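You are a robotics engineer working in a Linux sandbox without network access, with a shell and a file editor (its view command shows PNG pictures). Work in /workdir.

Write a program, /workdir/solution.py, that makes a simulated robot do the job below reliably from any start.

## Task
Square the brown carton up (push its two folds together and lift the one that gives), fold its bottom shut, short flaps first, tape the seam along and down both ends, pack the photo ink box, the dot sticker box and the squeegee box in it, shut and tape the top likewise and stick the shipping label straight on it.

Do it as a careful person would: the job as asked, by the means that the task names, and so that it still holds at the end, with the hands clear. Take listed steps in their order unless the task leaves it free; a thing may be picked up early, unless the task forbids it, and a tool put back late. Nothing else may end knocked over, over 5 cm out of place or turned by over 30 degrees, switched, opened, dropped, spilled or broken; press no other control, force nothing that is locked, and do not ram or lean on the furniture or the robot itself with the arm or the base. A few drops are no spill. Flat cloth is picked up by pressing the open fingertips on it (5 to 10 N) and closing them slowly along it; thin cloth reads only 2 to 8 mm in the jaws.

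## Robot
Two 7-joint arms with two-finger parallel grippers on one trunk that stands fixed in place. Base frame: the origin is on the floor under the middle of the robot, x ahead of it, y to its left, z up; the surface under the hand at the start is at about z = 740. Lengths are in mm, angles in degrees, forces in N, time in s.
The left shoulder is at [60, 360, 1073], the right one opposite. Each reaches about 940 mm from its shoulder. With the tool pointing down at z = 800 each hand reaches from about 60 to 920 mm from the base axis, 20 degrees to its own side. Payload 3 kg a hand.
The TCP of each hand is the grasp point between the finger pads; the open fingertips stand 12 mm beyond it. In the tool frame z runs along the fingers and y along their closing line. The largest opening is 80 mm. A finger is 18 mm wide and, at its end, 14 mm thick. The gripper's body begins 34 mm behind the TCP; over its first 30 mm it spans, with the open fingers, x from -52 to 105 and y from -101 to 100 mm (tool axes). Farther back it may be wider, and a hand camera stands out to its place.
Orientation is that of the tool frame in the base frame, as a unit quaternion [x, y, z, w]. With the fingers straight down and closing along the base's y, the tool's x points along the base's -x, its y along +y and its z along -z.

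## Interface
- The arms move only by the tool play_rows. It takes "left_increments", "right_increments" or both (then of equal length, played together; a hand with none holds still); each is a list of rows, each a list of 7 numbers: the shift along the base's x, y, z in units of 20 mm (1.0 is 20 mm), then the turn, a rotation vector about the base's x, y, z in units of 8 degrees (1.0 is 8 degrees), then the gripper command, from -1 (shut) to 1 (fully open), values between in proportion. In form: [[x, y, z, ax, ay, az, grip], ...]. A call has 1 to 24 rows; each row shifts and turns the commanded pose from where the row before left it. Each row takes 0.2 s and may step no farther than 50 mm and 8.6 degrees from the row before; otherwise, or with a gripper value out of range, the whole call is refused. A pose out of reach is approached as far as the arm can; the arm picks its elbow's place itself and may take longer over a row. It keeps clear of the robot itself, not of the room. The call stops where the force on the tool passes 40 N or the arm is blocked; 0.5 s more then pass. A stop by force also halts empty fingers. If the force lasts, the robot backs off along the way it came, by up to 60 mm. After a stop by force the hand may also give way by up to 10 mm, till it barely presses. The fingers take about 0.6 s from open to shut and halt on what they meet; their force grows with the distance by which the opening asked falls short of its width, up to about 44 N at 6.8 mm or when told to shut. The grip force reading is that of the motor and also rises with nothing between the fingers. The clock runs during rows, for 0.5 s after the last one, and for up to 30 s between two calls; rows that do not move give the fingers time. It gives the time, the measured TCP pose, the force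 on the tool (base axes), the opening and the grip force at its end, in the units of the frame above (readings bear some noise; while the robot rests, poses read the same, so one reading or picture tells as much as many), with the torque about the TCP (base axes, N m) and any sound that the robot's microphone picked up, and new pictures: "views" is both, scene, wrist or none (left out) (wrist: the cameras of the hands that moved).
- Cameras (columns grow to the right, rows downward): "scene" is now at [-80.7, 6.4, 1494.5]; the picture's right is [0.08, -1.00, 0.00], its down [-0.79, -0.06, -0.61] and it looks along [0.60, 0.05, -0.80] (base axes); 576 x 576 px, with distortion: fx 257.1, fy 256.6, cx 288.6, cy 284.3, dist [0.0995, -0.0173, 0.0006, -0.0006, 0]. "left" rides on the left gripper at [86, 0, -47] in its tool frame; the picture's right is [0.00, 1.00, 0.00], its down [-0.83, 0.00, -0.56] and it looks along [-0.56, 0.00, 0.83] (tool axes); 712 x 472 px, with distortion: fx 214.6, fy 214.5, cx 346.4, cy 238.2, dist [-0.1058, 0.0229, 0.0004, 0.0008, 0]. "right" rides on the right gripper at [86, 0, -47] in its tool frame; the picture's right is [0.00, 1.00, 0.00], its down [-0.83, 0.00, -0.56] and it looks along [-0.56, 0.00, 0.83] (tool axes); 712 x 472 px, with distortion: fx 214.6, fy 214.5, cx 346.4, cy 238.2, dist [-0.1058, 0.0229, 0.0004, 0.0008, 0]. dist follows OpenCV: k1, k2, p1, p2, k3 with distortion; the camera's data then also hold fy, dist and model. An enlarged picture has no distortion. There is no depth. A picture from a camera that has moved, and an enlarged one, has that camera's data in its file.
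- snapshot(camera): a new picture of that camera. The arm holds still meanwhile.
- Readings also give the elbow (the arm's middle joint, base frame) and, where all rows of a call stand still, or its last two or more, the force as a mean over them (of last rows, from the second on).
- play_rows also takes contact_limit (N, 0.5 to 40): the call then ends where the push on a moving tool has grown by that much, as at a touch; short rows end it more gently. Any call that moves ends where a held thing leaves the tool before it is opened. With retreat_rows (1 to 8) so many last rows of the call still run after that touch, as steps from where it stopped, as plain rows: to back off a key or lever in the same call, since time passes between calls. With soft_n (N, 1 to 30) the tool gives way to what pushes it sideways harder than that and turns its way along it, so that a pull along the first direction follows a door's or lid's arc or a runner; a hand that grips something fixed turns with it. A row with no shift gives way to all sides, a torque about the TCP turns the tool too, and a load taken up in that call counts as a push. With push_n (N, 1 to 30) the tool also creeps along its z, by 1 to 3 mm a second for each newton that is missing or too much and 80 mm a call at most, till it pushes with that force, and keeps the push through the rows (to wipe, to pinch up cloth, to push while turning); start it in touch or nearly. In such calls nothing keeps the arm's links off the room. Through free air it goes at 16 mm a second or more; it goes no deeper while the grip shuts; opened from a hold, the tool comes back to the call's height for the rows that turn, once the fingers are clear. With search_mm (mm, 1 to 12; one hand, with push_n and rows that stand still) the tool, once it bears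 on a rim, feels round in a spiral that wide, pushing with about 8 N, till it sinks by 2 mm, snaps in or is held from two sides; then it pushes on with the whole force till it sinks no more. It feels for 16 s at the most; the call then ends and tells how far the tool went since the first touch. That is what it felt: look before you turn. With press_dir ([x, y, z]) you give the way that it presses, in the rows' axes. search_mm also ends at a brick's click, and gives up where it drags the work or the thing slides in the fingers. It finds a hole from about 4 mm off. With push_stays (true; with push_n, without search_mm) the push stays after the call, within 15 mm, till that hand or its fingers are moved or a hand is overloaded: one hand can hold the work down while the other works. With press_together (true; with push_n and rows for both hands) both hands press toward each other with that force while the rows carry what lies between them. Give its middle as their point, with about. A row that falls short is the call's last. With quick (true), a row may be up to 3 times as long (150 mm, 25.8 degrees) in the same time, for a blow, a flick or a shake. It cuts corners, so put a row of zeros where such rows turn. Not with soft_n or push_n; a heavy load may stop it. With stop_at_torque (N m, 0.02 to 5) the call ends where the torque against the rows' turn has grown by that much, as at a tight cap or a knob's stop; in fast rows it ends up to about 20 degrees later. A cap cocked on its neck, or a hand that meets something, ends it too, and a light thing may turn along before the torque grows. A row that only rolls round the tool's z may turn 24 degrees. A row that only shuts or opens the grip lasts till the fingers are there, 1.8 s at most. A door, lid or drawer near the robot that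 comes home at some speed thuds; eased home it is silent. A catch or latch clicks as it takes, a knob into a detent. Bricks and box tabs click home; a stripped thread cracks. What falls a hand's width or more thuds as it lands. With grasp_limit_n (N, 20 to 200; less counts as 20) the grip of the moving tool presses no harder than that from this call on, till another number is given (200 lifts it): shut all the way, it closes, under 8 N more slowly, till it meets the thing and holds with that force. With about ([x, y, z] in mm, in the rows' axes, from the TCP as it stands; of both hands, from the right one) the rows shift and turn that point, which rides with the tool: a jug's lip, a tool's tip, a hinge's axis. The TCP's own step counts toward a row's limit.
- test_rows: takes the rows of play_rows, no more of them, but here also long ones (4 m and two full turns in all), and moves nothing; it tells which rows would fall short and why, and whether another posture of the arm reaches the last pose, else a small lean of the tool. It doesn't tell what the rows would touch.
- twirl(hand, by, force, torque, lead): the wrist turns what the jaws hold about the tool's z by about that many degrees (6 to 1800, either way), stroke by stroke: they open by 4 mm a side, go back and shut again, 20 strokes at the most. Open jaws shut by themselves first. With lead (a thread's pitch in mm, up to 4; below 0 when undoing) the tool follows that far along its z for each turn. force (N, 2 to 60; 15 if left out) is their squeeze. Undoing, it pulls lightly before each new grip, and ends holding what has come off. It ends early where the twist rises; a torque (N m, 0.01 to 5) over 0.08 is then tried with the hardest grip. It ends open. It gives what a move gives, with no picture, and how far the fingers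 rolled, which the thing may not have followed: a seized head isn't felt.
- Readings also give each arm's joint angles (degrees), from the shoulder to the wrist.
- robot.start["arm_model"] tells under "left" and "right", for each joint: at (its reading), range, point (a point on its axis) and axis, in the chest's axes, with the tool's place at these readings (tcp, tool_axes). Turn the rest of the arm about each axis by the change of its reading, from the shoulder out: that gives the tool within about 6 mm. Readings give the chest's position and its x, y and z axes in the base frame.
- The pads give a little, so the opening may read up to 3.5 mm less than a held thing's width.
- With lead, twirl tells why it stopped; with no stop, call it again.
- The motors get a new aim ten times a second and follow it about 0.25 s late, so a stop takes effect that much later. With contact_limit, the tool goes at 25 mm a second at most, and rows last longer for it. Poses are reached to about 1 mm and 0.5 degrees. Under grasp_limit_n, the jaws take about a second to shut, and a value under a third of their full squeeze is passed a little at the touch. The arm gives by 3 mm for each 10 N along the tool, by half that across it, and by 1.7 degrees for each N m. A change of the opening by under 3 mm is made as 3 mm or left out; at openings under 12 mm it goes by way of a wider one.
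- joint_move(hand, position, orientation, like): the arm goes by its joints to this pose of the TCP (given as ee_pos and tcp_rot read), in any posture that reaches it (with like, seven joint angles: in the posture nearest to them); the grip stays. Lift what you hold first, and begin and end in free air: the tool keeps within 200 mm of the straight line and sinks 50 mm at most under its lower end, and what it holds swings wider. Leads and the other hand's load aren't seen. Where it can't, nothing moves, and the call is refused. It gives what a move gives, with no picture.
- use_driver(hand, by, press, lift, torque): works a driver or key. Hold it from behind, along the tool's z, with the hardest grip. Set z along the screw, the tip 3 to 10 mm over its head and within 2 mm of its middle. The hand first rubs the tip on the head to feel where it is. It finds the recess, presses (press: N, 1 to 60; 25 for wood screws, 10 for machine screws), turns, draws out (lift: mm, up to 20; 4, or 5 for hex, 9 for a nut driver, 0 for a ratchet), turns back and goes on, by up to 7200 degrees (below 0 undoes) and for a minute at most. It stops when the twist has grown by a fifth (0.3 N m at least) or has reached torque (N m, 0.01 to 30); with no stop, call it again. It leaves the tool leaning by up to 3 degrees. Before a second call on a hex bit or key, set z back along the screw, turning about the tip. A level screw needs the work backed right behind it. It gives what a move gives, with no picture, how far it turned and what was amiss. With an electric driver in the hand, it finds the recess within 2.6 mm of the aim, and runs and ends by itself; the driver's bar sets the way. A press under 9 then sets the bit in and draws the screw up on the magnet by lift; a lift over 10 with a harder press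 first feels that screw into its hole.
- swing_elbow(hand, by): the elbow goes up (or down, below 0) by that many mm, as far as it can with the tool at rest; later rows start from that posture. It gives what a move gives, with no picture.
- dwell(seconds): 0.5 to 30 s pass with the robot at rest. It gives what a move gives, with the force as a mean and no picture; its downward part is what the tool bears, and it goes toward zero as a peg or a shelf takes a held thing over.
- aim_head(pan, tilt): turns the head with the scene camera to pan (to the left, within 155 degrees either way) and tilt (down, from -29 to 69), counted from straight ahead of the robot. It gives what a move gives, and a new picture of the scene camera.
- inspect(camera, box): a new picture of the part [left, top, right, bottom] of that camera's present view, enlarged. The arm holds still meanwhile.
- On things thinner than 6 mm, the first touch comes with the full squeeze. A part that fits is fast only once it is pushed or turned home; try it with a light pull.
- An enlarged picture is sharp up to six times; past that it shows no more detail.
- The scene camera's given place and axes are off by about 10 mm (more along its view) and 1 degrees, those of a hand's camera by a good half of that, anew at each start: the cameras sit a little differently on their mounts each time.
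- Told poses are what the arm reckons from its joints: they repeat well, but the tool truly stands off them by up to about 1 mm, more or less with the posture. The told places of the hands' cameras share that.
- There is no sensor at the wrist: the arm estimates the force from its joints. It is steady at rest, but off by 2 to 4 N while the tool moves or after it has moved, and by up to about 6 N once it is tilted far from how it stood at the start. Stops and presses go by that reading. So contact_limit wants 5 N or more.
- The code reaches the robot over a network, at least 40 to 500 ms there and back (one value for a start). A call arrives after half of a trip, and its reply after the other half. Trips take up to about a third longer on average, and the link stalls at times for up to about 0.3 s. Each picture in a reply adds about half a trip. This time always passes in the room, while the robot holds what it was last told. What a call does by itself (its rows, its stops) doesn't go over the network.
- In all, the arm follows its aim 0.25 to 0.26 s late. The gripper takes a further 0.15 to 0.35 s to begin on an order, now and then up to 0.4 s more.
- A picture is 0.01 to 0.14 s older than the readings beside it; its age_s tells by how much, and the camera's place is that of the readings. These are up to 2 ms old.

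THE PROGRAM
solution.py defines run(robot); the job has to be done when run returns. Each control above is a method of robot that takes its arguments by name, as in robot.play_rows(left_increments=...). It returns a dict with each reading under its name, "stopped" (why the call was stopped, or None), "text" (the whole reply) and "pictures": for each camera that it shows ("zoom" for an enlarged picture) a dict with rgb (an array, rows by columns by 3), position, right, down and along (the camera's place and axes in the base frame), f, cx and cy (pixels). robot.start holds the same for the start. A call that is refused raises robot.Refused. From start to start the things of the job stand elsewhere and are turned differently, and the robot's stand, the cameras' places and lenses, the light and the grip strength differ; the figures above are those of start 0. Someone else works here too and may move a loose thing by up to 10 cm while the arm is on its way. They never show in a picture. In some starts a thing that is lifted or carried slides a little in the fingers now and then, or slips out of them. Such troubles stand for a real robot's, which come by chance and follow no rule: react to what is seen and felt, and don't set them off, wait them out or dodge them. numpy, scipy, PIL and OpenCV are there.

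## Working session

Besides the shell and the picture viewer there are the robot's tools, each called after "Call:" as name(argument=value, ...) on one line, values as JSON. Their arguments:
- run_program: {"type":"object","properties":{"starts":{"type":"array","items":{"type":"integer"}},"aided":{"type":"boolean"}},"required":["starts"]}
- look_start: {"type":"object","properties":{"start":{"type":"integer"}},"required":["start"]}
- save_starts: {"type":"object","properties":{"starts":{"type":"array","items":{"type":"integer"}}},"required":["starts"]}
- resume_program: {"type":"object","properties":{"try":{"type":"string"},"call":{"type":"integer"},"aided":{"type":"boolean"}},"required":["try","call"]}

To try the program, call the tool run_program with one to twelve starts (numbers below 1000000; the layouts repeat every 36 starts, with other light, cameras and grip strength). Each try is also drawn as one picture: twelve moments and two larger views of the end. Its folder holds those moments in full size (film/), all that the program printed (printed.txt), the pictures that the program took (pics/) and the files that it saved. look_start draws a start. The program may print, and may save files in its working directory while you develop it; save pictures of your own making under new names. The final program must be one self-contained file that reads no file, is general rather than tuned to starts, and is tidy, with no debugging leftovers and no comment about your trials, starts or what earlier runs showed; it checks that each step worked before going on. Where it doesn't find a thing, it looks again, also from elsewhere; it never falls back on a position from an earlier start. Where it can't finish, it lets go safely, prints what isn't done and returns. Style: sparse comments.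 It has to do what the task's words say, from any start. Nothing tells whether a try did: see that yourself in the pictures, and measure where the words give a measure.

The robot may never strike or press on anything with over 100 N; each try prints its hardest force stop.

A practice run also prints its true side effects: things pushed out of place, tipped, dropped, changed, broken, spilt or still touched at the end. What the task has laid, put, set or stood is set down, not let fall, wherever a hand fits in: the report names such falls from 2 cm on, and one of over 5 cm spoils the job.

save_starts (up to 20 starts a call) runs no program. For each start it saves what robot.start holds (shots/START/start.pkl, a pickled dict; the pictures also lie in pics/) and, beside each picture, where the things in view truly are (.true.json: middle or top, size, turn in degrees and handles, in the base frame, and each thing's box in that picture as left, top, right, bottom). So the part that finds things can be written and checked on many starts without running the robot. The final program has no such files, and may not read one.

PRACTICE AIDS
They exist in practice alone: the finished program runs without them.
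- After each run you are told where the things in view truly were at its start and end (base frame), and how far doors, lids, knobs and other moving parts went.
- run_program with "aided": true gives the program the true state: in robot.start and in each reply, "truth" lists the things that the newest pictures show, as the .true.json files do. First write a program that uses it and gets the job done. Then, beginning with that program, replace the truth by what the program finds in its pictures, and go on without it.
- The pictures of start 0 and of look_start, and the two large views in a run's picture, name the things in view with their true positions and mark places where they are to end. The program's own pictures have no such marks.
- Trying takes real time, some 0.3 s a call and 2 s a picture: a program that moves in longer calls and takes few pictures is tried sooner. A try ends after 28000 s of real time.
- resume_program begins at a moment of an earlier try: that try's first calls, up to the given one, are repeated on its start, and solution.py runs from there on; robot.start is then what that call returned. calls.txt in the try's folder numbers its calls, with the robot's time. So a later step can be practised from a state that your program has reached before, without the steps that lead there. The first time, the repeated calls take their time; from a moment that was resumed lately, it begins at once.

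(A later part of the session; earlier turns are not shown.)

Call:
run_program(starts=[208,209,210,211,212,213,214,215,217,218,239,242], aided=true)

```text
start 208: the program ran to its end; ended at 951 s after 617 calls; force stops 0; side effects: none; picture: runs/083_start208/film.png
truly, at the start (base frame, mm): brown carton middle [651.0, -181.0, 742.0], turned -34.0 degrees; photo ink box middle [415.0, -105.0, 761.0], turned -53.0 degrees; brown carton inside top [626.0, -219.0, 818.0], turned -34.0 degrees; dot sticker box middle [540.0, 5.0, 759.0], turned 28.0 degrees; squeegee box middle [768.0, -9.0, 752.0], turned 27.0 degrees; shipping label middle [634.0, 65.0, 815.0], turned -28.0 degrees; label feeder middle [646.0, 88.0, 777.0], turned -28.0 degrees; brown carton left bottom flap middle [579.0, -235.0, 748.0], turned to 0.0 degrees (shut 90.0, open 0.0); brown carton front bottom flap middle [602.0, -255.0, 742.0], turned to 0.0 degrees (shut 90.0, open 0.0); brown carton left wall middle [626.0, -165.0, 748.0], turned to 2.0 degrees (shut 90.0, open 0.0); brown carton back bottom flap middle [726.0, -338.0, 751.0], turned to 0.0 degrees (shut 90.0, open 0.0); brown carton back wall middle [776.0, -265.0, 751.0], turned to 178.0 degrees (shut 90.0, open 0.0); brown carton left top flap middle [673.0, -94.0, 748.0], turned to 0.0 degrees (shut 90.0, open 0.0); brown carton front top flap middle [700.0, -108.0, 742.0], turned to 0.0 degrees (shut 90.0, open 0.0); brown carton back top flap middle [825.0, -191.0, 751.0], turned to 0.0 degrees (shut 90.0, open 0.0); door lever middle [679.0, 554.0, 1021.0], turned to -0.0 degrees (shut 0.0, open 40.0)
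truly, at the end (base frame, mm): brown carton middle [702.0, -197.0, 792.0], turned -63.0 degrees; shipping label middle [605.0, -258.0, 845.0], turned -153.0 degrees; door lever middle [679.0, 554.0, 1021.0], turned to -0.0 degrees (shut 0.0, open 40.0); brown carton back top flap middle [602.0, -255.0, 843.0], turned to 90.2 degrees (shut 90.0, open 0.0); brown carton right top flap middle [665.0, -296.0, 839.0], turned to 89.9 degrees (shut 90.0, open 0.0); brown carton back wall middle [568.0, -272.0, 792.0], turned to 92.6 degrees (shut 90.0, open 0.0); brown carton right wall middle [683.0, -330.0, 792.0], turned to 87.4 degrees (shut 90.0, open 0.0); door middle [475.0, 758.0, 999.0], turned to 0.0 degrees (shut 0.0, open 100.0); brown carton front top flap middle [668.0, -214.0, 843.0], turned to 90.2 degrees (shut 90.0, open 0.0); brown carton left top flap middle [605.0, -172.0, 839.0], turned to 89.9 degrees (shut 90.0, open 0.0)
truly, parts that move: brown carton left bottom flap turns from 90 (shut) to 0 (open) degrees: 0 at the start, -3.1 to 124.7 on the way, 89.7 at the end; brown carton front bottom flap turns from 90 (shut) to 0 (open) degrees: 0 at the start, -3.8 to 90.3 on the way, 90 at the end; brown carton left wall turns from 90 (shut) to 0 (open) degrees: 2 at the start, 2 to 133.6 on the way, 87.4 at the end; brown carton back bottom flap turns from 90 (shut) to 0 (open) degrees: 0 at the start, -1.9 to 90.3 on the way, 90 at the end; brown carton back wall turns from 90 (shut) to 0 (open) degrees: 178 at the start, 46.4 to 178 on the way, 92.6 at the end; brown carton left top flap turns from 90 (shut) to 0 (open) degrees: 0 at the start, -121.4 to 126.5 on the way, 89.9 at the end; brown carton front top flap turns from 90 (shut) to 0 (open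) degrees: 0 at the start, -120.2 to 90.3 on the way, 90.2 at the end; brown carton back top flap turns from 90 (shut) to 0 (open) degrees: 0 at the start, -117.7 to 90.3 on the way, 90.2 at the end
[347 pack] Trying to pack the squeegee box: the squeegee box is not in the fingers
The carton is packed, taped and labelled.
t 947.6 real 1981

start 209: the program ran to its end; ended at 879 s after 569 calls; force stops 0; side effects: none; picture: runs/083_start209/film.png
truly, at the start (base frame, mm): brown carton middle [642.0, -120.0, 742.0], turned -51.0 degrees; photo ink box middle [415.0, -67.0, 761.0], turned -93.0 degrees; brown carton inside top [608.0, -149.0, 818.0], turned -51.0 degrees; dot sticker box middle [514.0, -15.0, 759.0], turned -129.0 degrees; squeegee box middle [713.0, 69.0, 754.0], turned 84.0 degrees; shipping label middle [544.0, 98.0, 815.0], turned -43.0 degrees; label feeder middle [562.0, 117.0, 777.0], turned -43.0 degrees; brown carton back bottom flap middle [669.0, -293.0, 751.0], turned to 0.0 degrees (shut 90.0, open 0.0); brown carton front bottom flap middle [573.0, -177.0, 742.0], turned to 0.0 degrees (shut 90.0, open 0.0); brown carton left bottom flap middle [557.0, -151.0, 748.0], turned to 0.0 degrees (shut 90.0, open 0.0); brown carton left top flap middle [689.0, -43.0, 748.0], turned to 0.0 degrees (shut 90.0, open 0.0); door lever middle [644.0, 589.0, 1021.0], turned to -0.0 degrees (shut 0.0, open 40.0); brown carton left wall middle [623.0, -97.0, 748.0], turned to 2.0 degrees (shut 90.0, open 0.0); brown carton back wall middle [737.0, -236.0, 751.0], turned to 178.0 degrees (shut 90.0, open 0.0); brown carton front top flap middle [711.0, -64.0, 742.0], turned to -0.0 degrees (shut 90.0, open 0.0); light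 switch rocker middle [908.0, 271.0, 1193.0], turned to 7.0 degrees (shut -7.0, open 7.0)
truly, at the end (base frame, mm): brown carton middle [666.0, -133.0, 792.0], turned -58.0 degrees; shipping label middle [576.0, -200.0, 845.0], turned -148.0 degrees; door lever middle [644.0, 589.0, 1021.0], turned to -0.0 degrees (shut 0.0, open 40.0); brown carton right top flap middle [637.0, -236.0, 839.0], turned to 89.9 degrees (shut 90.0, open 0.0); brown carton back top flap middle [571.0, -200.0, 843.0], turned to 90.2 degrees (shut 90.0, open 0.0); brown carton back wall middle [539.0, -220.0, 792.0], turned to 92.6 degrees (shut 90.0, open 0.0); brown carton right wall middle [659.0, -267.0, 792.0], turned to 87.4 degrees (shut 90.0, open 0.0); door middle [440.0, 793.0, 999.0], turned to 0.0 degrees (shut 0.0, open 100.0)
truly, parts that move: brown carton back bottom flap turns from 90 (shut) to 0 (open) degrees: 0 at the start, -1.8 to 90.3 on the way, 90 at the end; brown carton front bottom flap turns from 90 (shut) to 0 (open) degrees: 0 at the start, -2.7 to 90.3 on the way, 90 at the end; brown carton left bottom flap turns from 90 (shut) to 0 (open) degrees: 0 at the start, -3.6 to 125.6 on the way, 89.7 at the end; brown carton left top flap turns from 90 (shut) to 0 (open) degrees: 0 at the start, -122.2 to 124.8 on the way, 89.9 at the end; door lever turns from 0 (shut) to 40 (open) degrees: -0 at the start, -0 to -0 on the way, -0 at the end; brown carton left wall turns from 90 (shut) to 0 (open) degrees: 2 at the start, 2 to 133.3 on the way, 87.4 at the end; brown carton back wall turns from 90 (shut) to 0 (open) degrees: 178 at the start, 46.7 to 178 on the way, 92.6 at the end; brown carton front top flap turns from 90 (shut) to 0 (open) degrees: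 -0 at the start, -121.5 to 90.3 on the way, 90.2 at the end
The carton is packed, taped and labelled.
t 875.6 real 1838

start 210: the program ran to its end; ended at 951 s after 628 calls; force stops 0; side effects: none; picture: runs/083_start210/film.png
truly, at the start (base frame, mm): brown carton middle [598.0, -209.0, 742.0], turned -45.0 degrees; photo ink box middle [434.0, -140.0, 761.0], turned -49.0 degrees; brown carton inside top [566.0, -240.0, 818.0], turned -45.0 degrees; dot sticker box middle [474.0, 40.0, 759.0], turned 60.0 degrees; squeegee box middle [771.0, -83.0, 752.0], turned 123.0 degrees; shipping label middle [583.0, 46.0, 815.0], turned -45.0 degrees; label feeder middle [602.0, 64.0, 777.0], turned -45.0 degrees; brown carton left bottom flap middle [516.0, -247.0, 748.0], turned to 0.0 degrees (shut 90.0, open 0.0); brown carton front bottom flap middle [535.0, -271.0, 742.0], turned to 0.0 degrees (shut 90.0, open 0.0); brown carton back bottom flap middle [641.0, -377.0, 751.0], turned to 0.0 degrees (shut 90.0, open 0.0); brown carton left wall middle [576.0, -187.0, 748.0], turned to 2.0 degrees (shut 90.0, open 0.0); brown carton back wall middle [703.0, -315.0, 751.0], turned to 178.0 degrees (shut 90.0, open 0.0); brown carton left top flap middle [636.0, -127.0, 748.0], turned to 0.0 degrees (shut 90.0, open 0.0); brown carton front top flap middle [660.0, -146.0, 742.0], turned to 0.0 degrees (shut 90.0, open 0.0); brown carton back top flap middle [766.0, -252.0, 751.0], turned to 0.0 degrees (shut 90.0, open 0.0)
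truly, at the end (base frame, mm): brown carton middle [651.0, -188.0, 792.0], turned -63.0 degrees; shipping label middle [552.0, -242.0, 845.0], turned -153.0 degrees; door lever middle [644.0, 519.0, 1021.0], turned to -0.0 degrees (shut 0.0, open 40.0); brown carton right top flap middle [614.0, -287.0, 839.0], turned to 89.9 degrees (shut 90.0, open 0.0); brown carton back top flap middle [552.0, -246.0, 843.0], turned to 90.2 degrees (shut 90.0, open 0.0); brown carton right wall middle [633.0, -321.0, 792.0], turned to 87.4 degrees (shut 90.0, open 0.0); door middle [440.0, 723.0, 999.0], turned to 0.0 degrees (shut 0.0, open 100.0); brown carton back wall middle [518.0, -263.0, 792.0], turned to 92.6 degrees (shut 90.0, open 0.0); brown carton front top flap middle [617.0, -205.0, 843.0], turned to 90.2 degrees (shut 90.0, open 0.0); brown carton left top flap middle [555.0, -164.0, 839.0], turned to 89.9 degrees (shut 90.0, open 0.0)
truly, parts that move: brown carton left bottom flap turns from 90 (shut) to 0 (open) degrees: 0 at the start, -4 to 123.7 on the way, 89.7 at the end; brown carton front bottom flap turns from 90 (shut) to 0 (open) degrees: 0 at the start, -3.4 to 90.3 on the way, 90 at the end; brown carton back bottom flap turns from 90 (shut) to 0 (open) degrees: 0 at the start, -1.9 to 90.3 on the way, 90 at the end; brown carton left wall turns from 90 (shut) to 0 (open) degrees: 2 at the start, 2 to 133.1 on the way, 87.4 at the end; brown carton back wall turns from 90 (shut) to 0 (open) degrees: 178 at the start, 46.9 to 178 on the way, 92.6 at the end; brown carton left top flap turns from 90 (shut) to 0 (open) degrees: 0 at the start, -121 to 127.5 on the way, 89.9 at the end; brown carton front top flap turns from 90 (shut) to 0 (open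) degrees: 0 at the start, -120.8 to 90.3 on the way, 90.2 at the end; brown carton back top flap turns from 90 (shut) to 0 (open) degrees: 0 at the start, -115.1 to 90.3 on the way, 90.2 at the end
[44 tidy] Trying to square the carton up: the squeegee box is not where it should be
[333 pack] Trying to pack the photo ink box: it found no way there; nothing moved
The carton is packed, taped and labelled.
t 947.8 real 1962

start 211: the program ran to its end; ended at 969 s after 554 calls; force stops 0; side effects: none; picture: runs/083_start211/film.png
truly, at the start (base frame, mm): brown carton middle [639.0, -196.0, 742.0], turned -53.0 degrees; photo ink box middle [411.0, -91.0, 761.0], turned -116.0 degrees; brown carton inside top [603.0, -223.0, 818.0], turned -53.0 degrees; dot sticker box middle [568.0, 0.0, 759.0], turned 3.0 degrees; squeegee box middle [860.0, -94.0, 752.0], turned 19.0 degrees; shipping label middle [621.0, 95.0, 815.0], turned -52.0 degrees; label feeder middle [642.0, 111.0, 777.0], turned -52.0 degrees; brown carton left bottom flap middle [553.0, -224.0, 748.0], turned to 0.0 degrees (shut 90.0, open 0.0); brown carton front bottom flap middle [568.0, -250.0, 742.0], turned to 0.0 degrees (shut 90.0, open 0.0); brown carton left top flap middle [688.0, -121.0, 748.0], turned to 0.0 degrees (shut 90.0, open 0.0); brown carton left wall middle [621.0, -172.0, 748.0], turned to 2.0 degrees (shut 90.0, open 0.0); brown carton back bottom flap middle [659.0, -369.0, 751.0], turned to 0.0 degrees (shut 90.0, open 0.0); light switch rocker middle [943.0, 236.0, 1193.0], turned to 7.0 degrees (shut -7.0, open 7.0); brown carton front top flap middle [709.0, -142.0, 742.0], turned to 0.0 degrees (shut 90.0, open 0.0); brown carton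 back wall middle [730.0, -315.0, 751.0], turned to 178.0 degrees (shut 90.0, open 0.0)
truly, at the end (base frame, mm): brown carton middle [675.0, -150.0, 792.0], turned -60.0 degrees; shipping label middle [582.0, -212.0, 845.0], turned -150.0 degrees; door lever middle [679.0, 554.0, 1021.0], turned to -0.0 degrees (shut 0.0, open 40.0); brown carton right top flap middle [644.0, -251.0, 839.0], turned to 89.9 degrees (shut 90.0, open 0.0); brown carton back top flap middle [579.0, -213.0, 843.0], turned to 90.2 degrees (shut 90.0, open 0.0); brown carton back wall middle [546.0, -232.0, 792.0], turned to 92.6 degrees (shut 90.0, open 0.0); brown carton right wall middle [664.0, -284.0, 792.0], turned to 87.4 degrees (shut 90.0, open 0.0); door middle [475.0, 758.0, 999.0], turned to 0.0 degrees (shut 0.0, open 100.0); brown carton front top flap middle [642.0, -169.0, 843.0], turned to 90.2 degrees (shut 90.0, open 0.0)
truly, parts that move: brown carton left bottom flap turns from 90 (shut) to 0 (open) degrees: 0 at the start, -3.7 to 125.3 on the way, 89.7 at the end; brown carton front bottom flap turns from 90 (shut) to 0 (open) degrees: 0 at the start, -3.1 to 90.3 on the way, 90 at the end; brown carton left top flap turns from 90 (shut) to 0 (open) degrees: 0 at the start, -120.8 to 125.9 on the way, 89.9 at the end; brown carton left wall turns from 90 (shut) to 0 (open) degrees: 2 at the start, 2 to 133 on the way, 87.4 at the end; brown carton back bottom flap turns from 90 (shut) to 0 (open) degrees: 0 at the start, -1.8 to 90.3 on the way, 90 at the end; light switch rocker turns from -7 (shut) to 7 (open) degrees: 7 at the start, 7 to 7 on the way, 7 at the end; brown carton front top flap turns from 90 (shut) to 0 (open) degrees: 0 at the start, -120.2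 to 90.3 on the way, 90.2 at the end; brown carton back wall turns from 90 (shut) to 0 (open) degrees: 178 at the start, 47 to 178 on the way, 92.6 at the end
The carton is packed, taped and labelled.
t 965.3 real 1899

start 212: the program ran to its end; ended at 901 s after 582 calls; force stops 0; side effects: none; picture: runs/083_start212/film.png
truly, at the start (base frame, mm): brown carton middle [629.0, -244.0, 742.0], turned -63.0 degrees; photo ink box middle [434.0, -94.0, 761.0], turned -57.0 degrees; brown carton inside top [589.0, -265.0, 819.0], turned -63.0 degrees; dot sticker box middle [543.0, -47.0, 759.0], turned -68.0 degrees; squeegee box middle [811.0, -106.0, 752.0], turned -145.0 degrees; shipping label middle [627.0, 28.0, 815.0], turned -38.0 degrees; label feeder middle [643.0, 49.0, 777.0], turned -38.0 degrees; brown carton left bottom flap middle [539.0, -256.0, 748.0], turned to 0.0 degrees (shut 90.0, open 0.0); brown carton front bottom flap middle [549.0, -285.0, 742.0], turned to -0.0 degrees (shut 90.0, open 0.0); brown carton back bottom flap middle [618.0, -418.0, 751.0], turned to 0.0 degrees (shut 90.0, open 0.0); brown carton left wall middle [615.0, -218.0, 748.0], turned to 2.0 degrees (shut 90.0, open 0.0); brown carton back wall middle [697.0, -378.0, 751.0], turned to 178.0 degrees (shut 90.0, open 0.0); brown carton left top flap middle [690.0, -179.0, 748.0], turned to 0.0 degrees (shut 90.0, open 0.0)
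truly, at the end (base frame, mm): brown carton middle [672.0, -235.0, 792.0], turned -66.0 degrees; shipping label middle [570.0, -286.0, 845.0], turned -156.0 degrees; door lever middle [644.0, 519.0, 1021.0], turned to -0.0 degrees (shut 0.0, open 40.0); brown carton right top flap middle [629.0, -333.0, 839.0], turned to 89.9 degrees (shut 90.0, open 0.0); brown carton back top flap middle [569.0, -288.0, 843.0], turned to 90.2 degrees (shut 90.0, open 0.0); brown carton back wall middle [534.0, -304.0, 792.0], turned to 92.6 degrees (shut 90.0, open 0.0); brown carton right wall middle [646.0, -367.0, 792.0], turned to 87.4 degrees (shut 90.0, open 0.0); door middle [440.0, 723.0, 999.0], turned to 0.0 degrees (shut 0.0, open 100.0); brown carton front top flap middle [637.0, -251.0, 843.0], turned to 90.2 degrees (shut 90.0, open 0.0); brown carton left top flap middle [576.0, -206.0, 839.0], turned to 89.9 degrees (shut 90.0, open 0.0); brown carton left wall middle [559.0, -172.0, 792.0], turned to 87.4 degrees (shut 90.0, open 0.0)
truly, parts that move: brown carton left bottom flap turns from 90 (shut) to 0 (open) degrees: 0 at the start, -2.4 to 122.6 on the way, 89.7 at the end; brown carton front bottom flap turns from 90 (shut) to 0 (open) degrees: -0 at the start, -1.8 to 90.3 on the way, 90 at the end; brown carton back bottom flap turns from 90 (shut) to 0 (open) degrees: 0 at the start, -1.8 to 90.3 on the way, 90 at the end; brown carton left wall turns from 90 (shut) to 0 (open) degrees: 2 at the start, 2 to 133.1 on the way, 87.4 at the end; brown carton back wall turns from 90 (shut) to 0 (open) degrees: 178 at the start, 46.9 to 178 on the way, 92.6 at the end; brown carton left top flap turns from 90 (shut) to 0 (open) degrees: 0 at the start,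 -121.5 to 128.2 on the way, 89.9 at the end; door lever turns from 0 (shut) to 40 (open) degrees: -0 at the start, -0 to -0 on the way, -0 at the end; door turns from 0 (shut) to 100 (open) degrees: 0 at the start, 0 to 0 on the way, 0 at the end
The carton is packed, taped and labelled.
t 897.4 real 1878

start 213: the program ran to its end; ended at 811 s after 546 calls; force stops 0; side effects: none; picture: runs/083_start213/film.png
truly, at the start (base frame, mm): photo ink box middle [363.0, -91.0, 761.0], turned -132.0 degrees; brown carton inside top [566.0, -240.0, 818.0], turned -45.0 degrees; dot sticker box middle [496.0, -101.0, 759.0], turned 130.0 degrees; squeegee box middle [798.0, -127.0, 752.0], turned -40.0 degrees; shipping label middle [583.0, 46.0, 815.0], turned -45.0 degrees; door middle [440.0, 723.0, 999.0], turned to 0.0 degrees (shut 0.0, open 100.0); door lever middle [644.0, 519.0, 1021.0], turned to -0.0 degrees (shut 0.0, open 40.0); brown carton front bottom flap middle [535.0, -271.0, 742.0], turned to 0.0 degrees (shut 90.0, open 0.0); brown carton left bottom flap middle [516.0, -247.0, 748.0], turned to 0.0 degrees (shut 90.0, open 0.0); brown carton back bottom flap middle [641.0, -377.0, 751.0], turned to 0.0 degrees (shut 90.0, open 0.0); brown carton left wall middle [576.0, -187.0, 748.0], turned to 2.0 degrees (shut 90.0, open 0.0); brown carton back wall middle [703.0, -315.0, 751.0], turned to 178.0 degrees (shut 90.0, open 0.0); brown carton left top flap middle [636.0, -127.0, 748.0], turned to 0.0 degrees (shut 90.0, open 0.0); brown carton front top flap middle [660.0, -146.0, 742.0], turned to 0.0 degrees (shut 90.0, open 0.0); brown carton back top flap middle [766.0, -252.0, 751.0], turned to 0.0 degrees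 (shut 90.0, open 0.0)
truly, at the end (base frame, mm): brown carton middle [649.0, -193.0, 792.0], turned -67.0 degrees; shipping label middle [549.0, -246.0, 845.0], turned -156.0 degrees; door lever middle [644.0, 519.0, 1021.0], turned to -0.0 degrees (shut 0.0, open 40.0); brown carton right top flap middle [605.0, -290.0, 839.0], turned to 89.9 degrees (shut 90.0, open 0.0); brown carton back top flap middle [546.0, -244.0, 843.0], turned to 90.3 degrees (shut 90.0, open 0.0); brown carton right wall middle [621.0, -325.0, 792.0], turned to 87.4 degrees (shut 90.0, open 0.0); door middle [440.0, 723.0, 999.0], turned to 0.0 degrees (shut 0.0, open 100.0); brown carton back wall middle [510.0, -259.0, 792.0], turned to 92.6 degrees (shut 90.0, open 0.0); brown carton front top flap middle [614.0, -208.0, 843.0], turned to 90.2 degrees (shut 90.0, open 0.0); brown carton left top flap middle [555.0, -162.0, 839.0], turned to 89.9 degrees (shut 90.0, open 0.0)
truly, parts that move: door turns from 0 (shut) to 100 (open) degrees: 0 at the start, 0 to 0 on the way, 0 at the end; door lever turns from 0 (shut) to 40 (open) degrees: -0 at the start, -0 to -0 on the way, -0 at the end; brown carton front bottom flap turns from 90 (shut) to 0 (open) degrees: 0 at the start, -3.1 to 90.3 on the way, 90 at the end; brown carton left bottom flap turns from 90 (shut) to 0 (open) degrees: 0 at the start, -3.2 to 121.8 on the way, 89.7 at the end; brown carton back bottom flap turns from 90 (shut) to 0 (open) degrees: 0 at the start, -1.8 to 90.3 on the way, 90 at the end; brown carton left wall turns from 90 (shut) to 0 (open) degrees: 2 at the start, 2 to 133.1 on the way, 87.4 at the end; brown carton back wall turns from 90 (shut) to 0 (open) degrees: 178 at the start, 46.9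 to 178 on the way, 92.6 at the end; brown carton left top flap turns from 90 (shut) to 0 (open) degrees: 0 at the start, -120.7 to 126.2 on the way, 89.9 at the end
The carton is packed, taped and labelled.
t 808.5 real 1782

start 214: the program ran to its end; ended at 999 s after 580 calls; force stops 0; side effects: none; picture: runs/083_start214/film.png
truly, at the start (base frame, mm): brown carton middle [616.0, -167.0, 742.0], turned -65.0 degrees; photo ink box middle [431.0, -51.0, 761.0], turned -148.0 degrees; brown carton inside top [576.0, -186.0, 818.0], turned -65.0 degrees; dot sticker box middle [540.0, 7.0, 759.0], turned 127.0 degrees; squeegee box middle [816.0, -87.0, 752.0], turned 84.0 degrees; shipping label middle [659.0, 50.0, 815.0], turned -42.0 degrees; label feeder middle [677.0, 70.0, 777.0], turned -42.0 degrees; brown carton back bottom flap middle [598.0, -340.0, 751.0], turned to 0.0 degrees (shut 90.0, open 0.0); brown carton back wall middle [678.0, -304.0, 751.0], turned to 178.0 degrees (shut 90.0, open 0.0); brown carton front bottom flap middle [535.0, -204.0, 742.0], turned to 0.0 degrees (shut 90.0, open 0.0); brown carton left bottom flap middle [526.0, -175.0, 748.0], turned to 0.0 degrees (shut 90.0, open 0.0); brown carton left top flap middle [681.0, -105.0, 748.0], turned to 0.0 degrees (shut 90.0, open 0.0); brown carton left wall middle [604.0, -140.0, 748.0], turned to 2.0 degrees (shut 90.0, open 0.0); brown carton back top flap middle [759.0, -267.0, 751.0], turned to 0.0 degrees (shut 90.0, open 0.0); brown carton front top flap middle [697.0, -130.0, 742.0], turned to 0.0 degrees (shut 90.0, open 0.0); light switch rocker middle [943.0, 236.0, 1193.0], turned to 7.0 degrees (shut -7.0, open 7.0)
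truly, at the end (base frame, mm): brown carton middle [706.0, -184.0, 792.0], turned -59.0 degrees; shipping label middle [615.0, -251.0, 845.0], turned -149.0 degrees; door lever middle [679.0, 554.0, 1021.0], turned to -0.0 degrees (shut 0.0, open 40.0); brown carton back top flap middle [610.0, -249.0, 843.0], turned to 90.2 degrees (shut 90.0, open 0.0); brown carton right top flap middle [675.0, -286.0, 839.0], turned to 89.9 degrees (shut 90.0, open 0.0); brown carton back wall middle [577.0, -268.0, 792.0], turned to 92.6 degrees (shut 90.0, open 0.0); brown carton right wall middle [696.0, -318.0, 792.0], turned to 87.4 degrees (shut 90.0, open 0.0); door middle [475.0, 758.0, 999.0], turned to 0.0 degrees (shut 0.0, open 100.0); brown carton front top flap middle [673.0, -203.0, 843.0], turned to 90.2 degrees (shut 90.0, open 0.0); brown carton left top flap middle [608.0, -166.0, 839.0], turned to 89.9 degrees (shut 90.0, open 0.0)
truly, parts that move: brown carton back bottom flap turns from 90 (shut) to 0 (open) degrees: 0 at the start, -1.9 to 90.3 on the way, 90 at the end; brown carton back wall turns from 90 (shut) to 0 (open) degrees: 178 at the start, 45.9 to 178 on the way, 92.6 at the end; brown carton front bottom flap turns from 90 (shut) to 0 (open) degrees: 0 at the start, -2.5 to 90.3 on the way, 90 at the end; brown carton left bottom flap turns from 90 (shut) to 0 (open) degrees: 0 at the start, -3.4 to 125.5 on the way, 89.7 at the end; brown carton left top flap turns from 90 (shut) to 0 (open) degrees: 0 at the start, -122.1 to 125.5 on the way, 89.9 at the end; brown carton left wall turns from 90 (shut) to 0 (open) degrees: 2 at the start, 2 to 134.1 on the way, 87.4 at the end; brown carton back top flap turns from 90 (shut) to 0 (open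) degrees: 0 at the start, -116.7 to 90.3 on the way, 90.2 at the end; brown carton front top flap turns from 90 (shut) to 0 (open) degrees: 0 at the start, -120.9 to 90.3 on the way, 90.2 at the end
[309 pack] Trying to pack the squeegee box: no posture fits the move
The carton is packed, taped and labelled.
t 995.3 real 2059

start 215: the program ran to its end; ended at 779 s after 486 calls; force stops 0; side effects: none; picture: runs/083_start215/film.png
truly, at the start (base frame, mm): brown carton middle [577.0, -63.0, 742.0], turned -22.0 degrees; photo ink box middle [331.0, 43.0, 761.0], turned -90.0 degrees; brown carton inside top [560.0, -104.0, 818.0], turned -22.0 degrees; dot sticker box middle [476.0, 154.0, 759.0], turned 85.0 degrees; squeegee box middle [658.0, 134.0, 752.0], turned -54.0 degrees; shipping label middle [545.0, 268.0, 815.0], turned -45.0 degrees; label feeder middle [563.0, 287.0, 777.0], turned -45.0 degrees; brown carton left top flap middle [582.0, 27.0, 748.0], turned to 0.0 degrees (shut 90.0, open 0.0); brown carton back bottom flap middle [682.0, -202.0, 751.0], turned to 0.0 degrees (shut 90.0, open 0.0); brown carton front top flap middle [611.0, 19.0, 742.0], turned to 0.0 degrees (shut 90.0, open 0.0); brown carton back wall middle [715.0, -120.0, 751.0], turned to 178.0 degrees (shut 90.0, open 0.0); brown carton front bottom flap middle [543.0, -145.0, 742.0], turned to 0.0 degrees (shut 90.0, open 0.0); brown carton left bottom flap middle [517.0, -130.0, 748.0], turned to 0.0 degrees (shut 90.0, open 0.0); brown carton left wall middle [549.0, -51.0, 748.0], turned to 2.0 degrees (shut 90.0, open 0.0); brown carton back top flap middle [749.0, -38.0, 751.0], turned to 0.0 degrees (shut 90.0, open 0.0); red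 tape gun middle [874.0, -268.0, 769.0], turned 50.0 degrees
truly, at the end (base frame, mm): brown carton middle [631.0, -31.0, 792.0], turned -58.0 degrees; shipping label middle [537.0, -98.0, 845.0], turned -148.0 degrees; door lever middle [609.0, 695.0, 1021.0], turned to -0.0 degrees (shut 0.0, open 40.0); label feeder middle [563.0, 287.0, 777.0], turned -45.0 degrees
truly, parts that move: brown carton left top flap turns from 90 (shut) to 0 (open) degrees: 0 at the start, -122.4 to 127.4 on the way, 90 at the end; brown carton back bottom flap turns from 90 (shut) to 0 (open) degrees: 0 at the start, -1.8 to 90.3 on the way, 90 at the end; brown carton front top flap turns from 90 (shut) to 0 (open) degrees: 0 at the start, -119.6 to 90.3 on the way, 90.2 at the end; brown carton back wall turns from 90 (shut) to 0 (open) degrees: 178 at the start, 46.6 to 178 on the way, 92.6 at the end; brown carton front bottom flap turns from 90 (shut) to 0 (open) degrees: 0 at the start, -2.6 to 90.3 on the way, 90 at the end; brown carton left bottom flap turns from 90 (shut) to 0 (open) degrees: 0 at the start, -3.3 to 121.4 on the way, 89.7 at the end; brown carton left wall turns from 90 (shut) to 0 (open) degrees: 2 at the start, 2 to 133.4 on the way, 87.4 at the end; brown carton back top flap turns from 90 (shut) to 0 (open) degrees: 0 at the start, -117.6 to 90.3 on the way, 90.3 at the end
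The carton is packed, taped and labelled.
t 775.6 real 1639

start 217: the program ran to its end; ended at 770 s after 507 calls; force stops 0; side effects: none; picture: runs/083_start217/film.png
truly, at the start (base frame, mm): brown carton middle [562.0, -244.0, 742.0], turned -45.0 degrees; photo ink box middle [346.0, -192.0, 761.0], turned -134.0 degrees; brown carton inside top [531.0, -275.0, 818.0], turned -45.0 degrees; dot sticker box middle [436.0, -50.0, 759.0], turned -100.0 degrees; squeegee box middle [716.0, -85.0, 752.0], turned 94.0 degrees; shipping label middle [548.0, 11.0, 815.0], turned -45.0 degrees; label feeder middle [566.0, 29.0, 777.0], turned -45.0 degrees; brown carton left bottom flap middle [481.0, -283.0, 748.0], turned to 0.0 degrees (shut 90.0, open 0.0); brown carton front bottom flap middle [499.0, -307.0, 742.0], turned to 0.0 degrees (shut 90.0, open 0.0); brown carton left top flap middle [601.0, -163.0, 748.0], turned to 0.0 degrees (shut 90.0, open 0.0); brown carton back bottom flap middle [605.0, -413.0, 751.0], turned to 0.0 degrees (shut 90.0, open 0.0); brown carton left wall middle [541.0, -223.0, 748.0], turned to 2.0 degrees (shut 90.0, open 0.0); brown carton front top flap middle [625.0, -181.0, 742.0], turned to 0.0 degrees (shut 90.0, open 0.0); brown carton back wall middle [668.0, -350.0, 751.0], turned to 178.0 degrees (shut 90.0, open 0.0); light switch rocker middle [872.0, 165.0, 1193.0], turned to 7.0 degrees (shut -7.0, open 7.0); brown carton back top flap middle [731.0, -287.0, 751.0], turned to 0.0 degrees (shut 90.0, open 0.0)
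truly, at the end (base frame, mm): brown carton middle [606.0, -220.0, 792.0], turned -69.0 degrees; shipping label middle [504.0, -263.0, 845.0], turned -160.0 degrees; door lever middle [609.0, 483.0, 1021.0], turned to -0.0 degrees (shut 0.0, open 40.0); brown carton right top flap middle [558.0, -315.0, 839.0], turned to 89.9 degrees (shut 90.0, open 0.0); brown carton right wall middle [573.0, -350.0, 792.0], turned to 87.4 degrees (shut 90.0, open 0.0); brown carton back top flap middle [500.0, -267.0, 843.0], turned to 90.2 degrees (shut 90.0, open 0.0); door middle [404.0, 687.0, 999.0], turned to 0.0 degrees (shut 0.0, open 100.0); brown carton back wall middle [464.0, -281.0, 792.0], turned to 92.6 degrees (shut 90.0, open 0.0); brown carton front top flap middle [570.0, -234.0, 843.0], turned to 90.2 degrees (shut 90.0, open 0.0); brown carton left top flap middle [512.0, -186.0, 839.0], turned to 89.9 degrees (shut 90.0, open 0.0)
truly, parts that move: brown carton left bottom flap turns from 90 (shut) to 0 (open) degrees: 0 at the start, -3.5 to 123 on the way, 89.7 at the end; brown carton front bottom flap turns from 90 (shut) to 0 (open) degrees: 0 at the start, -3.2 to 90.3 on the way, 90 at the end; brown carton left top flap turns from 90 (shut) to 0 (open) degrees: 0 at the start, -120.5 to 123.4 on the way, 89.9 at the end; brown carton back bottom flap turns from 90 (shut) to 0 (open) degrees: 0 at the start, -1.8 to 90.3 on the way, 90 at the end; brown carton left wall turns from 90 (shut) to 0 (open) degrees: 2 at the start, 2 to 133.3 on the way, 87.4 at the end; brown carton front top flap turns from 90 (shut) to 0 (open) degrees: 0 at the start, -121.5 to 90.3 on the way, 90.2 at the end; brown carton back wall turns from 90 (shut) to 0 (open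) degrees: 178 at the start, 46.7 to 178 on the way, 92.6 at the end; light switch rocker turns from -7 (shut) to 7 (open) degrees: 7 at the start, 7 to 7 on the way, 7 at the end
The carton is packed, taped and labelled.
t 766.6 real 1680

start 218: the program ran to its end; ended at 772 s after 502 calls; force stops 0; side effects: none; picture: runs/083_start218/film.png
truly, at the start (base frame, mm): brown carton middle [534.0, -262.0, 742.0], turned -37.0 degrees; photo ink box middle [348.0, -157.0, 761.0], turned -78.0 degrees; brown carton inside top [507.0, -297.0, 818.0], turned -37.0 degrees; dot sticker box middle [427.0, -90.0, 759.0], turned -114.0 degrees; squeegee box middle [703.0, -93.0, 752.0], turned -72.0 degrees; shipping label middle [554.0, -11.0, 815.0], turned -26.0 degrees; brown carton left bottom flap middle [459.0, -312.0, 748.0], turned to 0.0 degrees (shut 90.0, open 0.0); brown carton front bottom flap middle [481.0, -333.0, 742.0], turned to 0.0 degrees (shut 90.0, open 0.0); label feeder middle [565.0, 12.0, 777.0], turned -26.0 degrees; brown carton back bottom flap middle [601.0, -422.0, 751.0], turned to 0.0 degrees (shut 90.0, open 0.0); light switch rocker middle [872.0, 165.0, 1193.0], turned to 7.0 degrees (shut -7.0, open 7.0); brown carton left wall middle [510.0, -244.0, 748.0], turned to 2.0 degrees (shut 90.0, open 0.0); brown carton back wall middle [654.0, -351.0, 751.0], turned to 178.0 degrees (shut 90.0, open 0.0); carton leaflet middle [908.0, -17.0, 873.0], turned -46.0 degrees; brown carton left top flap middle [560.0, -175.0, 748.0], turned to 0.0 degrees (shut 90.0, open 0.0); brown carton front top flap middle [587.0, -190.0, 742.0], turned to 0.0 degrees (shut 90.0, open 0.0)
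truly, at the end (base frame, mm): brown carton middle [650.0, -284.0, 792.0], turned -70.0 degrees; shipping label middle [547.0, -329.0, 845.0], turned -160.0 degrees; door lever middle [609.0, 483.0, 1021.0], turned to -0.0 degrees (shut 0.0, open 40.0); brown carton right top flap middle [601.0, -379.0, 839.0], turned to 89.9 degrees (shut 90.0, open 0.0); brown carton back top flap middle [544.0, -330.0, 843.0], turned to 90.2 degrees (shut 90.0, open 0.0); brown carton right wall middle [616.0, -414.0, 792.0], turned to 87.4 degrees (shut 90.0, open 0.0); brown carton back wall middle [508.0, -343.0, 792.0], turned to 92.6 degrees (shut 90.0, open 0.0); door middle [404.0, 687.0, 999.0], turned to 0.0 degrees (shut 0.0, open 100.0); brown carton front top flap middle [614.0, -298.0, 843.0], turned to 90.2 degrees (shut 90.0, open 0.0); brown carton left top flap middle [557.0, -249.0, 839.0], turned to 89.9 degrees (shut 90.0, open 0.0); brown carton left wall middle [542.0, -214.0, 792.0], turned to 87.4 degrees (shut 90.0, open 0.0)
truly, parts that move: brown carton left bottom flap turns from 90 (shut) to 0 (open) degrees: 0 at the start, -4.5 to 125.2 on the way, 89.7 at the end; brown carton front bottom flap turns from 90 (shut) to 0 (open) degrees: 0 at the start, -2.8 to 90.3 on the way, 90 at the end; brown carton back bottom flap turns from 90 (shut) to 0 (open) degrees: 0 at the start, -1.8 to 90.3 on the way, 90 at the end; light switch rocker turns from -7 (shut) to 7 (open) degrees: 7 at the start, 7 to 7 on the way, 7 at the end; brown carton left wall turns from 90 (shut) to 0 (open) degrees: 2 at the start, 2 to 133.4 on the way, 87.4 at the end; brown carton back wall turns from 90 (shut) to 0 (open) degrees: 178 at the start, 46.6 to 178 on the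 way, 92.6 at the end; brown carton left top flap turns from 90 (shut) to 0 (open) degrees: 0 at the start, -120.3 to 126.8 on the way, 89.9 at the end; brown carton front top flap turns from 90 (shut) to 0 (open) degrees: 0 at the start, -123.3 to 90.3 on the way, 90.2 at the end
The carton is packed, taped and labelled.
t 769.3 real 1685

start 239: the program ran to its end; ended at 945 s after 577 calls; force stops 0; side effects: none; picture: runs/083_start239/film.png
truly, at the start (base frame, mm): brown carton middle [656.0, -191.0, 742.0], turned -48.0 degrees; photo ink box middle [433.0, -88.0, 761.0], turned -64.0 degrees; brown carton inside top [623.0, -221.0, 818.0], turned -48.0 degrees; dot sticker box middle [549.0, -51.0, 759.0], turned -82.0 degrees; squeegee box middle [851.0, -87.0, 752.0], turned -89.0 degrees; shipping label middle [635.0, 64.0, 815.0], turned -78.0 degrees; brown carton left bottom flap middle [573.0, -226.0, 748.0], turned to 0.0 degrees (shut 90.0, open 0.0); brown carton front bottom flap middle [590.0, -251.0, 742.0], turned to 0.0 degrees (shut 90.0, open 0.0); brown carton left wall middle [636.0, -169.0, 748.0], turned to 2.0 degrees (shut 90.0, open 0.0); label feeder middle [661.0, 70.0, 777.0], turned -78.0 degrees; brown carton back bottom flap middle [690.0, -362.0, 751.0], turned to 0.0 degrees (shut 90.0, open 0.0); brown carton left top flap middle [699.0, -112.0, 748.0], turned to 0.0 degrees (shut 90.0, open 0.0); brown carton back wall middle [757.0, -303.0, 751.0], turned to 178.0 degrees (shut 90.0, open 0.0); brown carton front top flap middle [722.0, -132.0, 742.0], turned to 0.0 degrees (shut 90.0, open 0.0)
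truly, at the end (base frame, mm): brown carton middle [682.0, -153.0, 792.0], turned -62.0 degrees; shipping label middle [584.0, -209.0, 845.0], turned -152.0 degrees; door lever middle [679.0, 554.0, 1021.0], turned to -0.0 degrees (shut 0.0, open 40.0); brown carton right top flap middle [646.0, -253.0, 839.0], turned to 89.9 degrees (shut 90.0, open 0.0); brown carton back top flap middle [583.0, -212.0, 843.0], turned to 90.2 degrees (shut 90.0, open 0.0); brown carton back wall middle [549.0, -230.0, 792.0], turned to 92.6 degrees (shut 90.0, open 0.0); brown carton right wall middle [665.0, -286.0, 792.0], turned to 87.4 degrees (shut 90.0, open 0.0); door middle [475.0, 758.0, 999.0], turned to 0.0 degrees (shut 0.0, open 100.0); brown carton front top flap middle [648.0, -170.0, 843.0], turned to 90.2 degrees (shut 90.0, open 0.0)
truly, parts that move: brown carton left bottom flap turns from 90 (shut) to 0 (open) degrees: 0 at the start, -3.6 to 124.9 on the way, 89.7 at the end; brown carton front bottom flap turns from 90 (shut) to 0 (open) degrees: 0 at the start, -3.4 to 90.3 on the way, 90 at the end; brown carton left wall turns from 90 (shut) to 0 (open) degrees: 2 at the start, 2 to 133.5 on the way, 87.4 at the end; brown carton back bottom flap turns from 90 (shut) to 0 (open) degrees: 0 at the start, -1.8 to 90.3 on the way, 90 at the end; brown carton left top flap turns from 90 (shut) to 0 (open) degrees: 0 at the start, -121.5 to 129.4 on the way, 89.9 at the end; brown carton back wall turns from 90 (shut) to 0 (open) degrees: 178 at the start, 46.5 to 178 on the way, 92.6 at the end; brown carton front top flap turns from 90 (shut) to 0 (open) degrees: 0 at the start, -122.3 to 90.3 on the way, 90.2 at the end; door lever turns from 0 (shut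) to 40 (open) degrees: -0 at the start, -0 to -0 on the way, -0 at the end
[317 pack] Trying to pack the dot sticker box: stopped in row 6 (right hand): the held thing left the tool; the commanded pose is now the measured one
The carton is packed, taped and labelled.
t 941.9 real 2001

start 242: the program ran to its end; ended at 863 s after 560 calls; force stops 0; side effects: none; picture: runs/083_start242/film.png
truly, at the start (base frame, mm): brown carton middle [575.0, -238.0, 742.0], turned -39.0 degrees; photo ink box middle [389.0, -152.0, 761.0], turned -53.0 degrees; brown carton inside top [547.0, -273.0, 818.0], turned -39.0 degrees; dot sticker box middle [455.0, -40.0, 759.0], turned -112.0 degrees; squeegee box middle [726.0, -73.0, 752.0], turned -102.0 degrees; shipping label middle [613.0, 28.0, 815.0], turned -15.0 degrees; label feeder middle [619.0, 53.0, 777.0], turned -15.0 degrees; brown carton back bottom flap middle [636.0, -401.0, 751.0], turned to 0.0 degrees (shut 90.0, open 0.0); brown carton front bottom flap middle [520.0, -307.0, 742.0], turned to 0.0 degrees (shut 90.0, open 0.0); brown carton left bottom flap middle [499.0, -285.0, 748.0], turned to 0.0 degrees (shut 90.0, open 0.0); brown carton back wall middle [692.0, -332.0, 751.0], turned to 178.0 degrees (shut 90.0, open 0.0); brown carton left top flap middle [605.0, -153.0, 748.0], turned to 0.0 degrees (shut 90.0, open 0.0); brown carton left wall middle [552.0, -219.0, 748.0], turned to 2.0 degrees (shut 90.0, open 0.0); brown carton front top flap middle [631.0, -169.0, 742.0], turned to 0.0 degrees (shut 90.0, open 0.0); brown carton back top flap middle [748.0, -263.0, 751.0], turned to 0.0 degrees (shut 90.0, open 0.0); light switch rocker middle [908.0, 200.0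, 1193.0], turned to 7.0 degrees (shut -7.0, open 7.0)
truly, at the end (base frame, mm): brown carton middle [703.0, -269.0, 792.0], turned -68.0 degrees; shipping label middle [604.0, -320.0, 845.0], turned -158.0 degrees; door lever middle [644.0, 519.0, 1021.0], turned to -0.0 degrees (shut 0.0, open 40.0); brown carton back top flap middle [599.0, -319.0, 843.0], turned to 90.2 degrees (shut 90.0, open 0.0); brown carton right top flap middle [658.0, -365.0, 839.0], turned to 89.9 degrees (shut 90.0, open 0.0); brown carton back wall middle [564.0, -333.0, 792.0], turned to 92.6 degrees (shut 90.0, open 0.0); brown carton right wall middle [674.0, -400.0, 792.0], turned to 87.4 degrees (shut 90.0, open 0.0); door middle [440.0, 723.0, 999.0], turned to 0.0 degrees (shut 0.0, open 100.0); brown carton front top flap middle [668.0, -283.0, 843.0], turned to 90.2 degrees (shut 90.0, open 0.0); brown carton left top flap middle [609.0, -237.0, 839.0], turned to 89.9 degrees (shut 90.0, open 0.0); brown carton left wall middle [593.0, -202.0, 792.0], turned to 87.4 degrees (shut 90.0, open 0.0)
truly, parts that move: brown carton back bottom flap turns from 90 (shut) to 0 (open) degrees: 0 at the start, -1.8 to 90.3 on the way, 90 at the end; brown carton front bottom flap turns from 90 (shut) to 0 (open) degrees: 0 at the start, -2.5 to 90.3 on the way, 90 at the end; brown carton left bottom flap turns from 90 (shut) to 0 (open) degrees: 0 at the start, -3 to 122.8 on the way, 89.7 at the end; brown carton back wall turns from 90 (shut) to 0 (open) degrees: 178 at the start, 46.7 to 178 on the way, 92.6 at the end; brown carton left top flap turns from 90 (shut) to 0 (open) degrees: 0 at the start, -120.8 to 124.9 on the way, 89.9 at the end; brown carton left wall turns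 from 90 (shut) to 0 (open) degrees: 2 at the start, 2 to 133.3 on the way, 87.4 at the end; brown carton front top flap turns from 90 (shut) to 0 (open) degrees: 0 at the start, -120.8 to 90.3 on the way, 90.2 at the end; brown carton back top flap turns from 90 (shut) to 0 (open) degrees: 0 at the start, -115.6 to 90.3 on the way, 90.2 at the end
The carton is packed, taped and labelled.
t 859.4 real 1881
```

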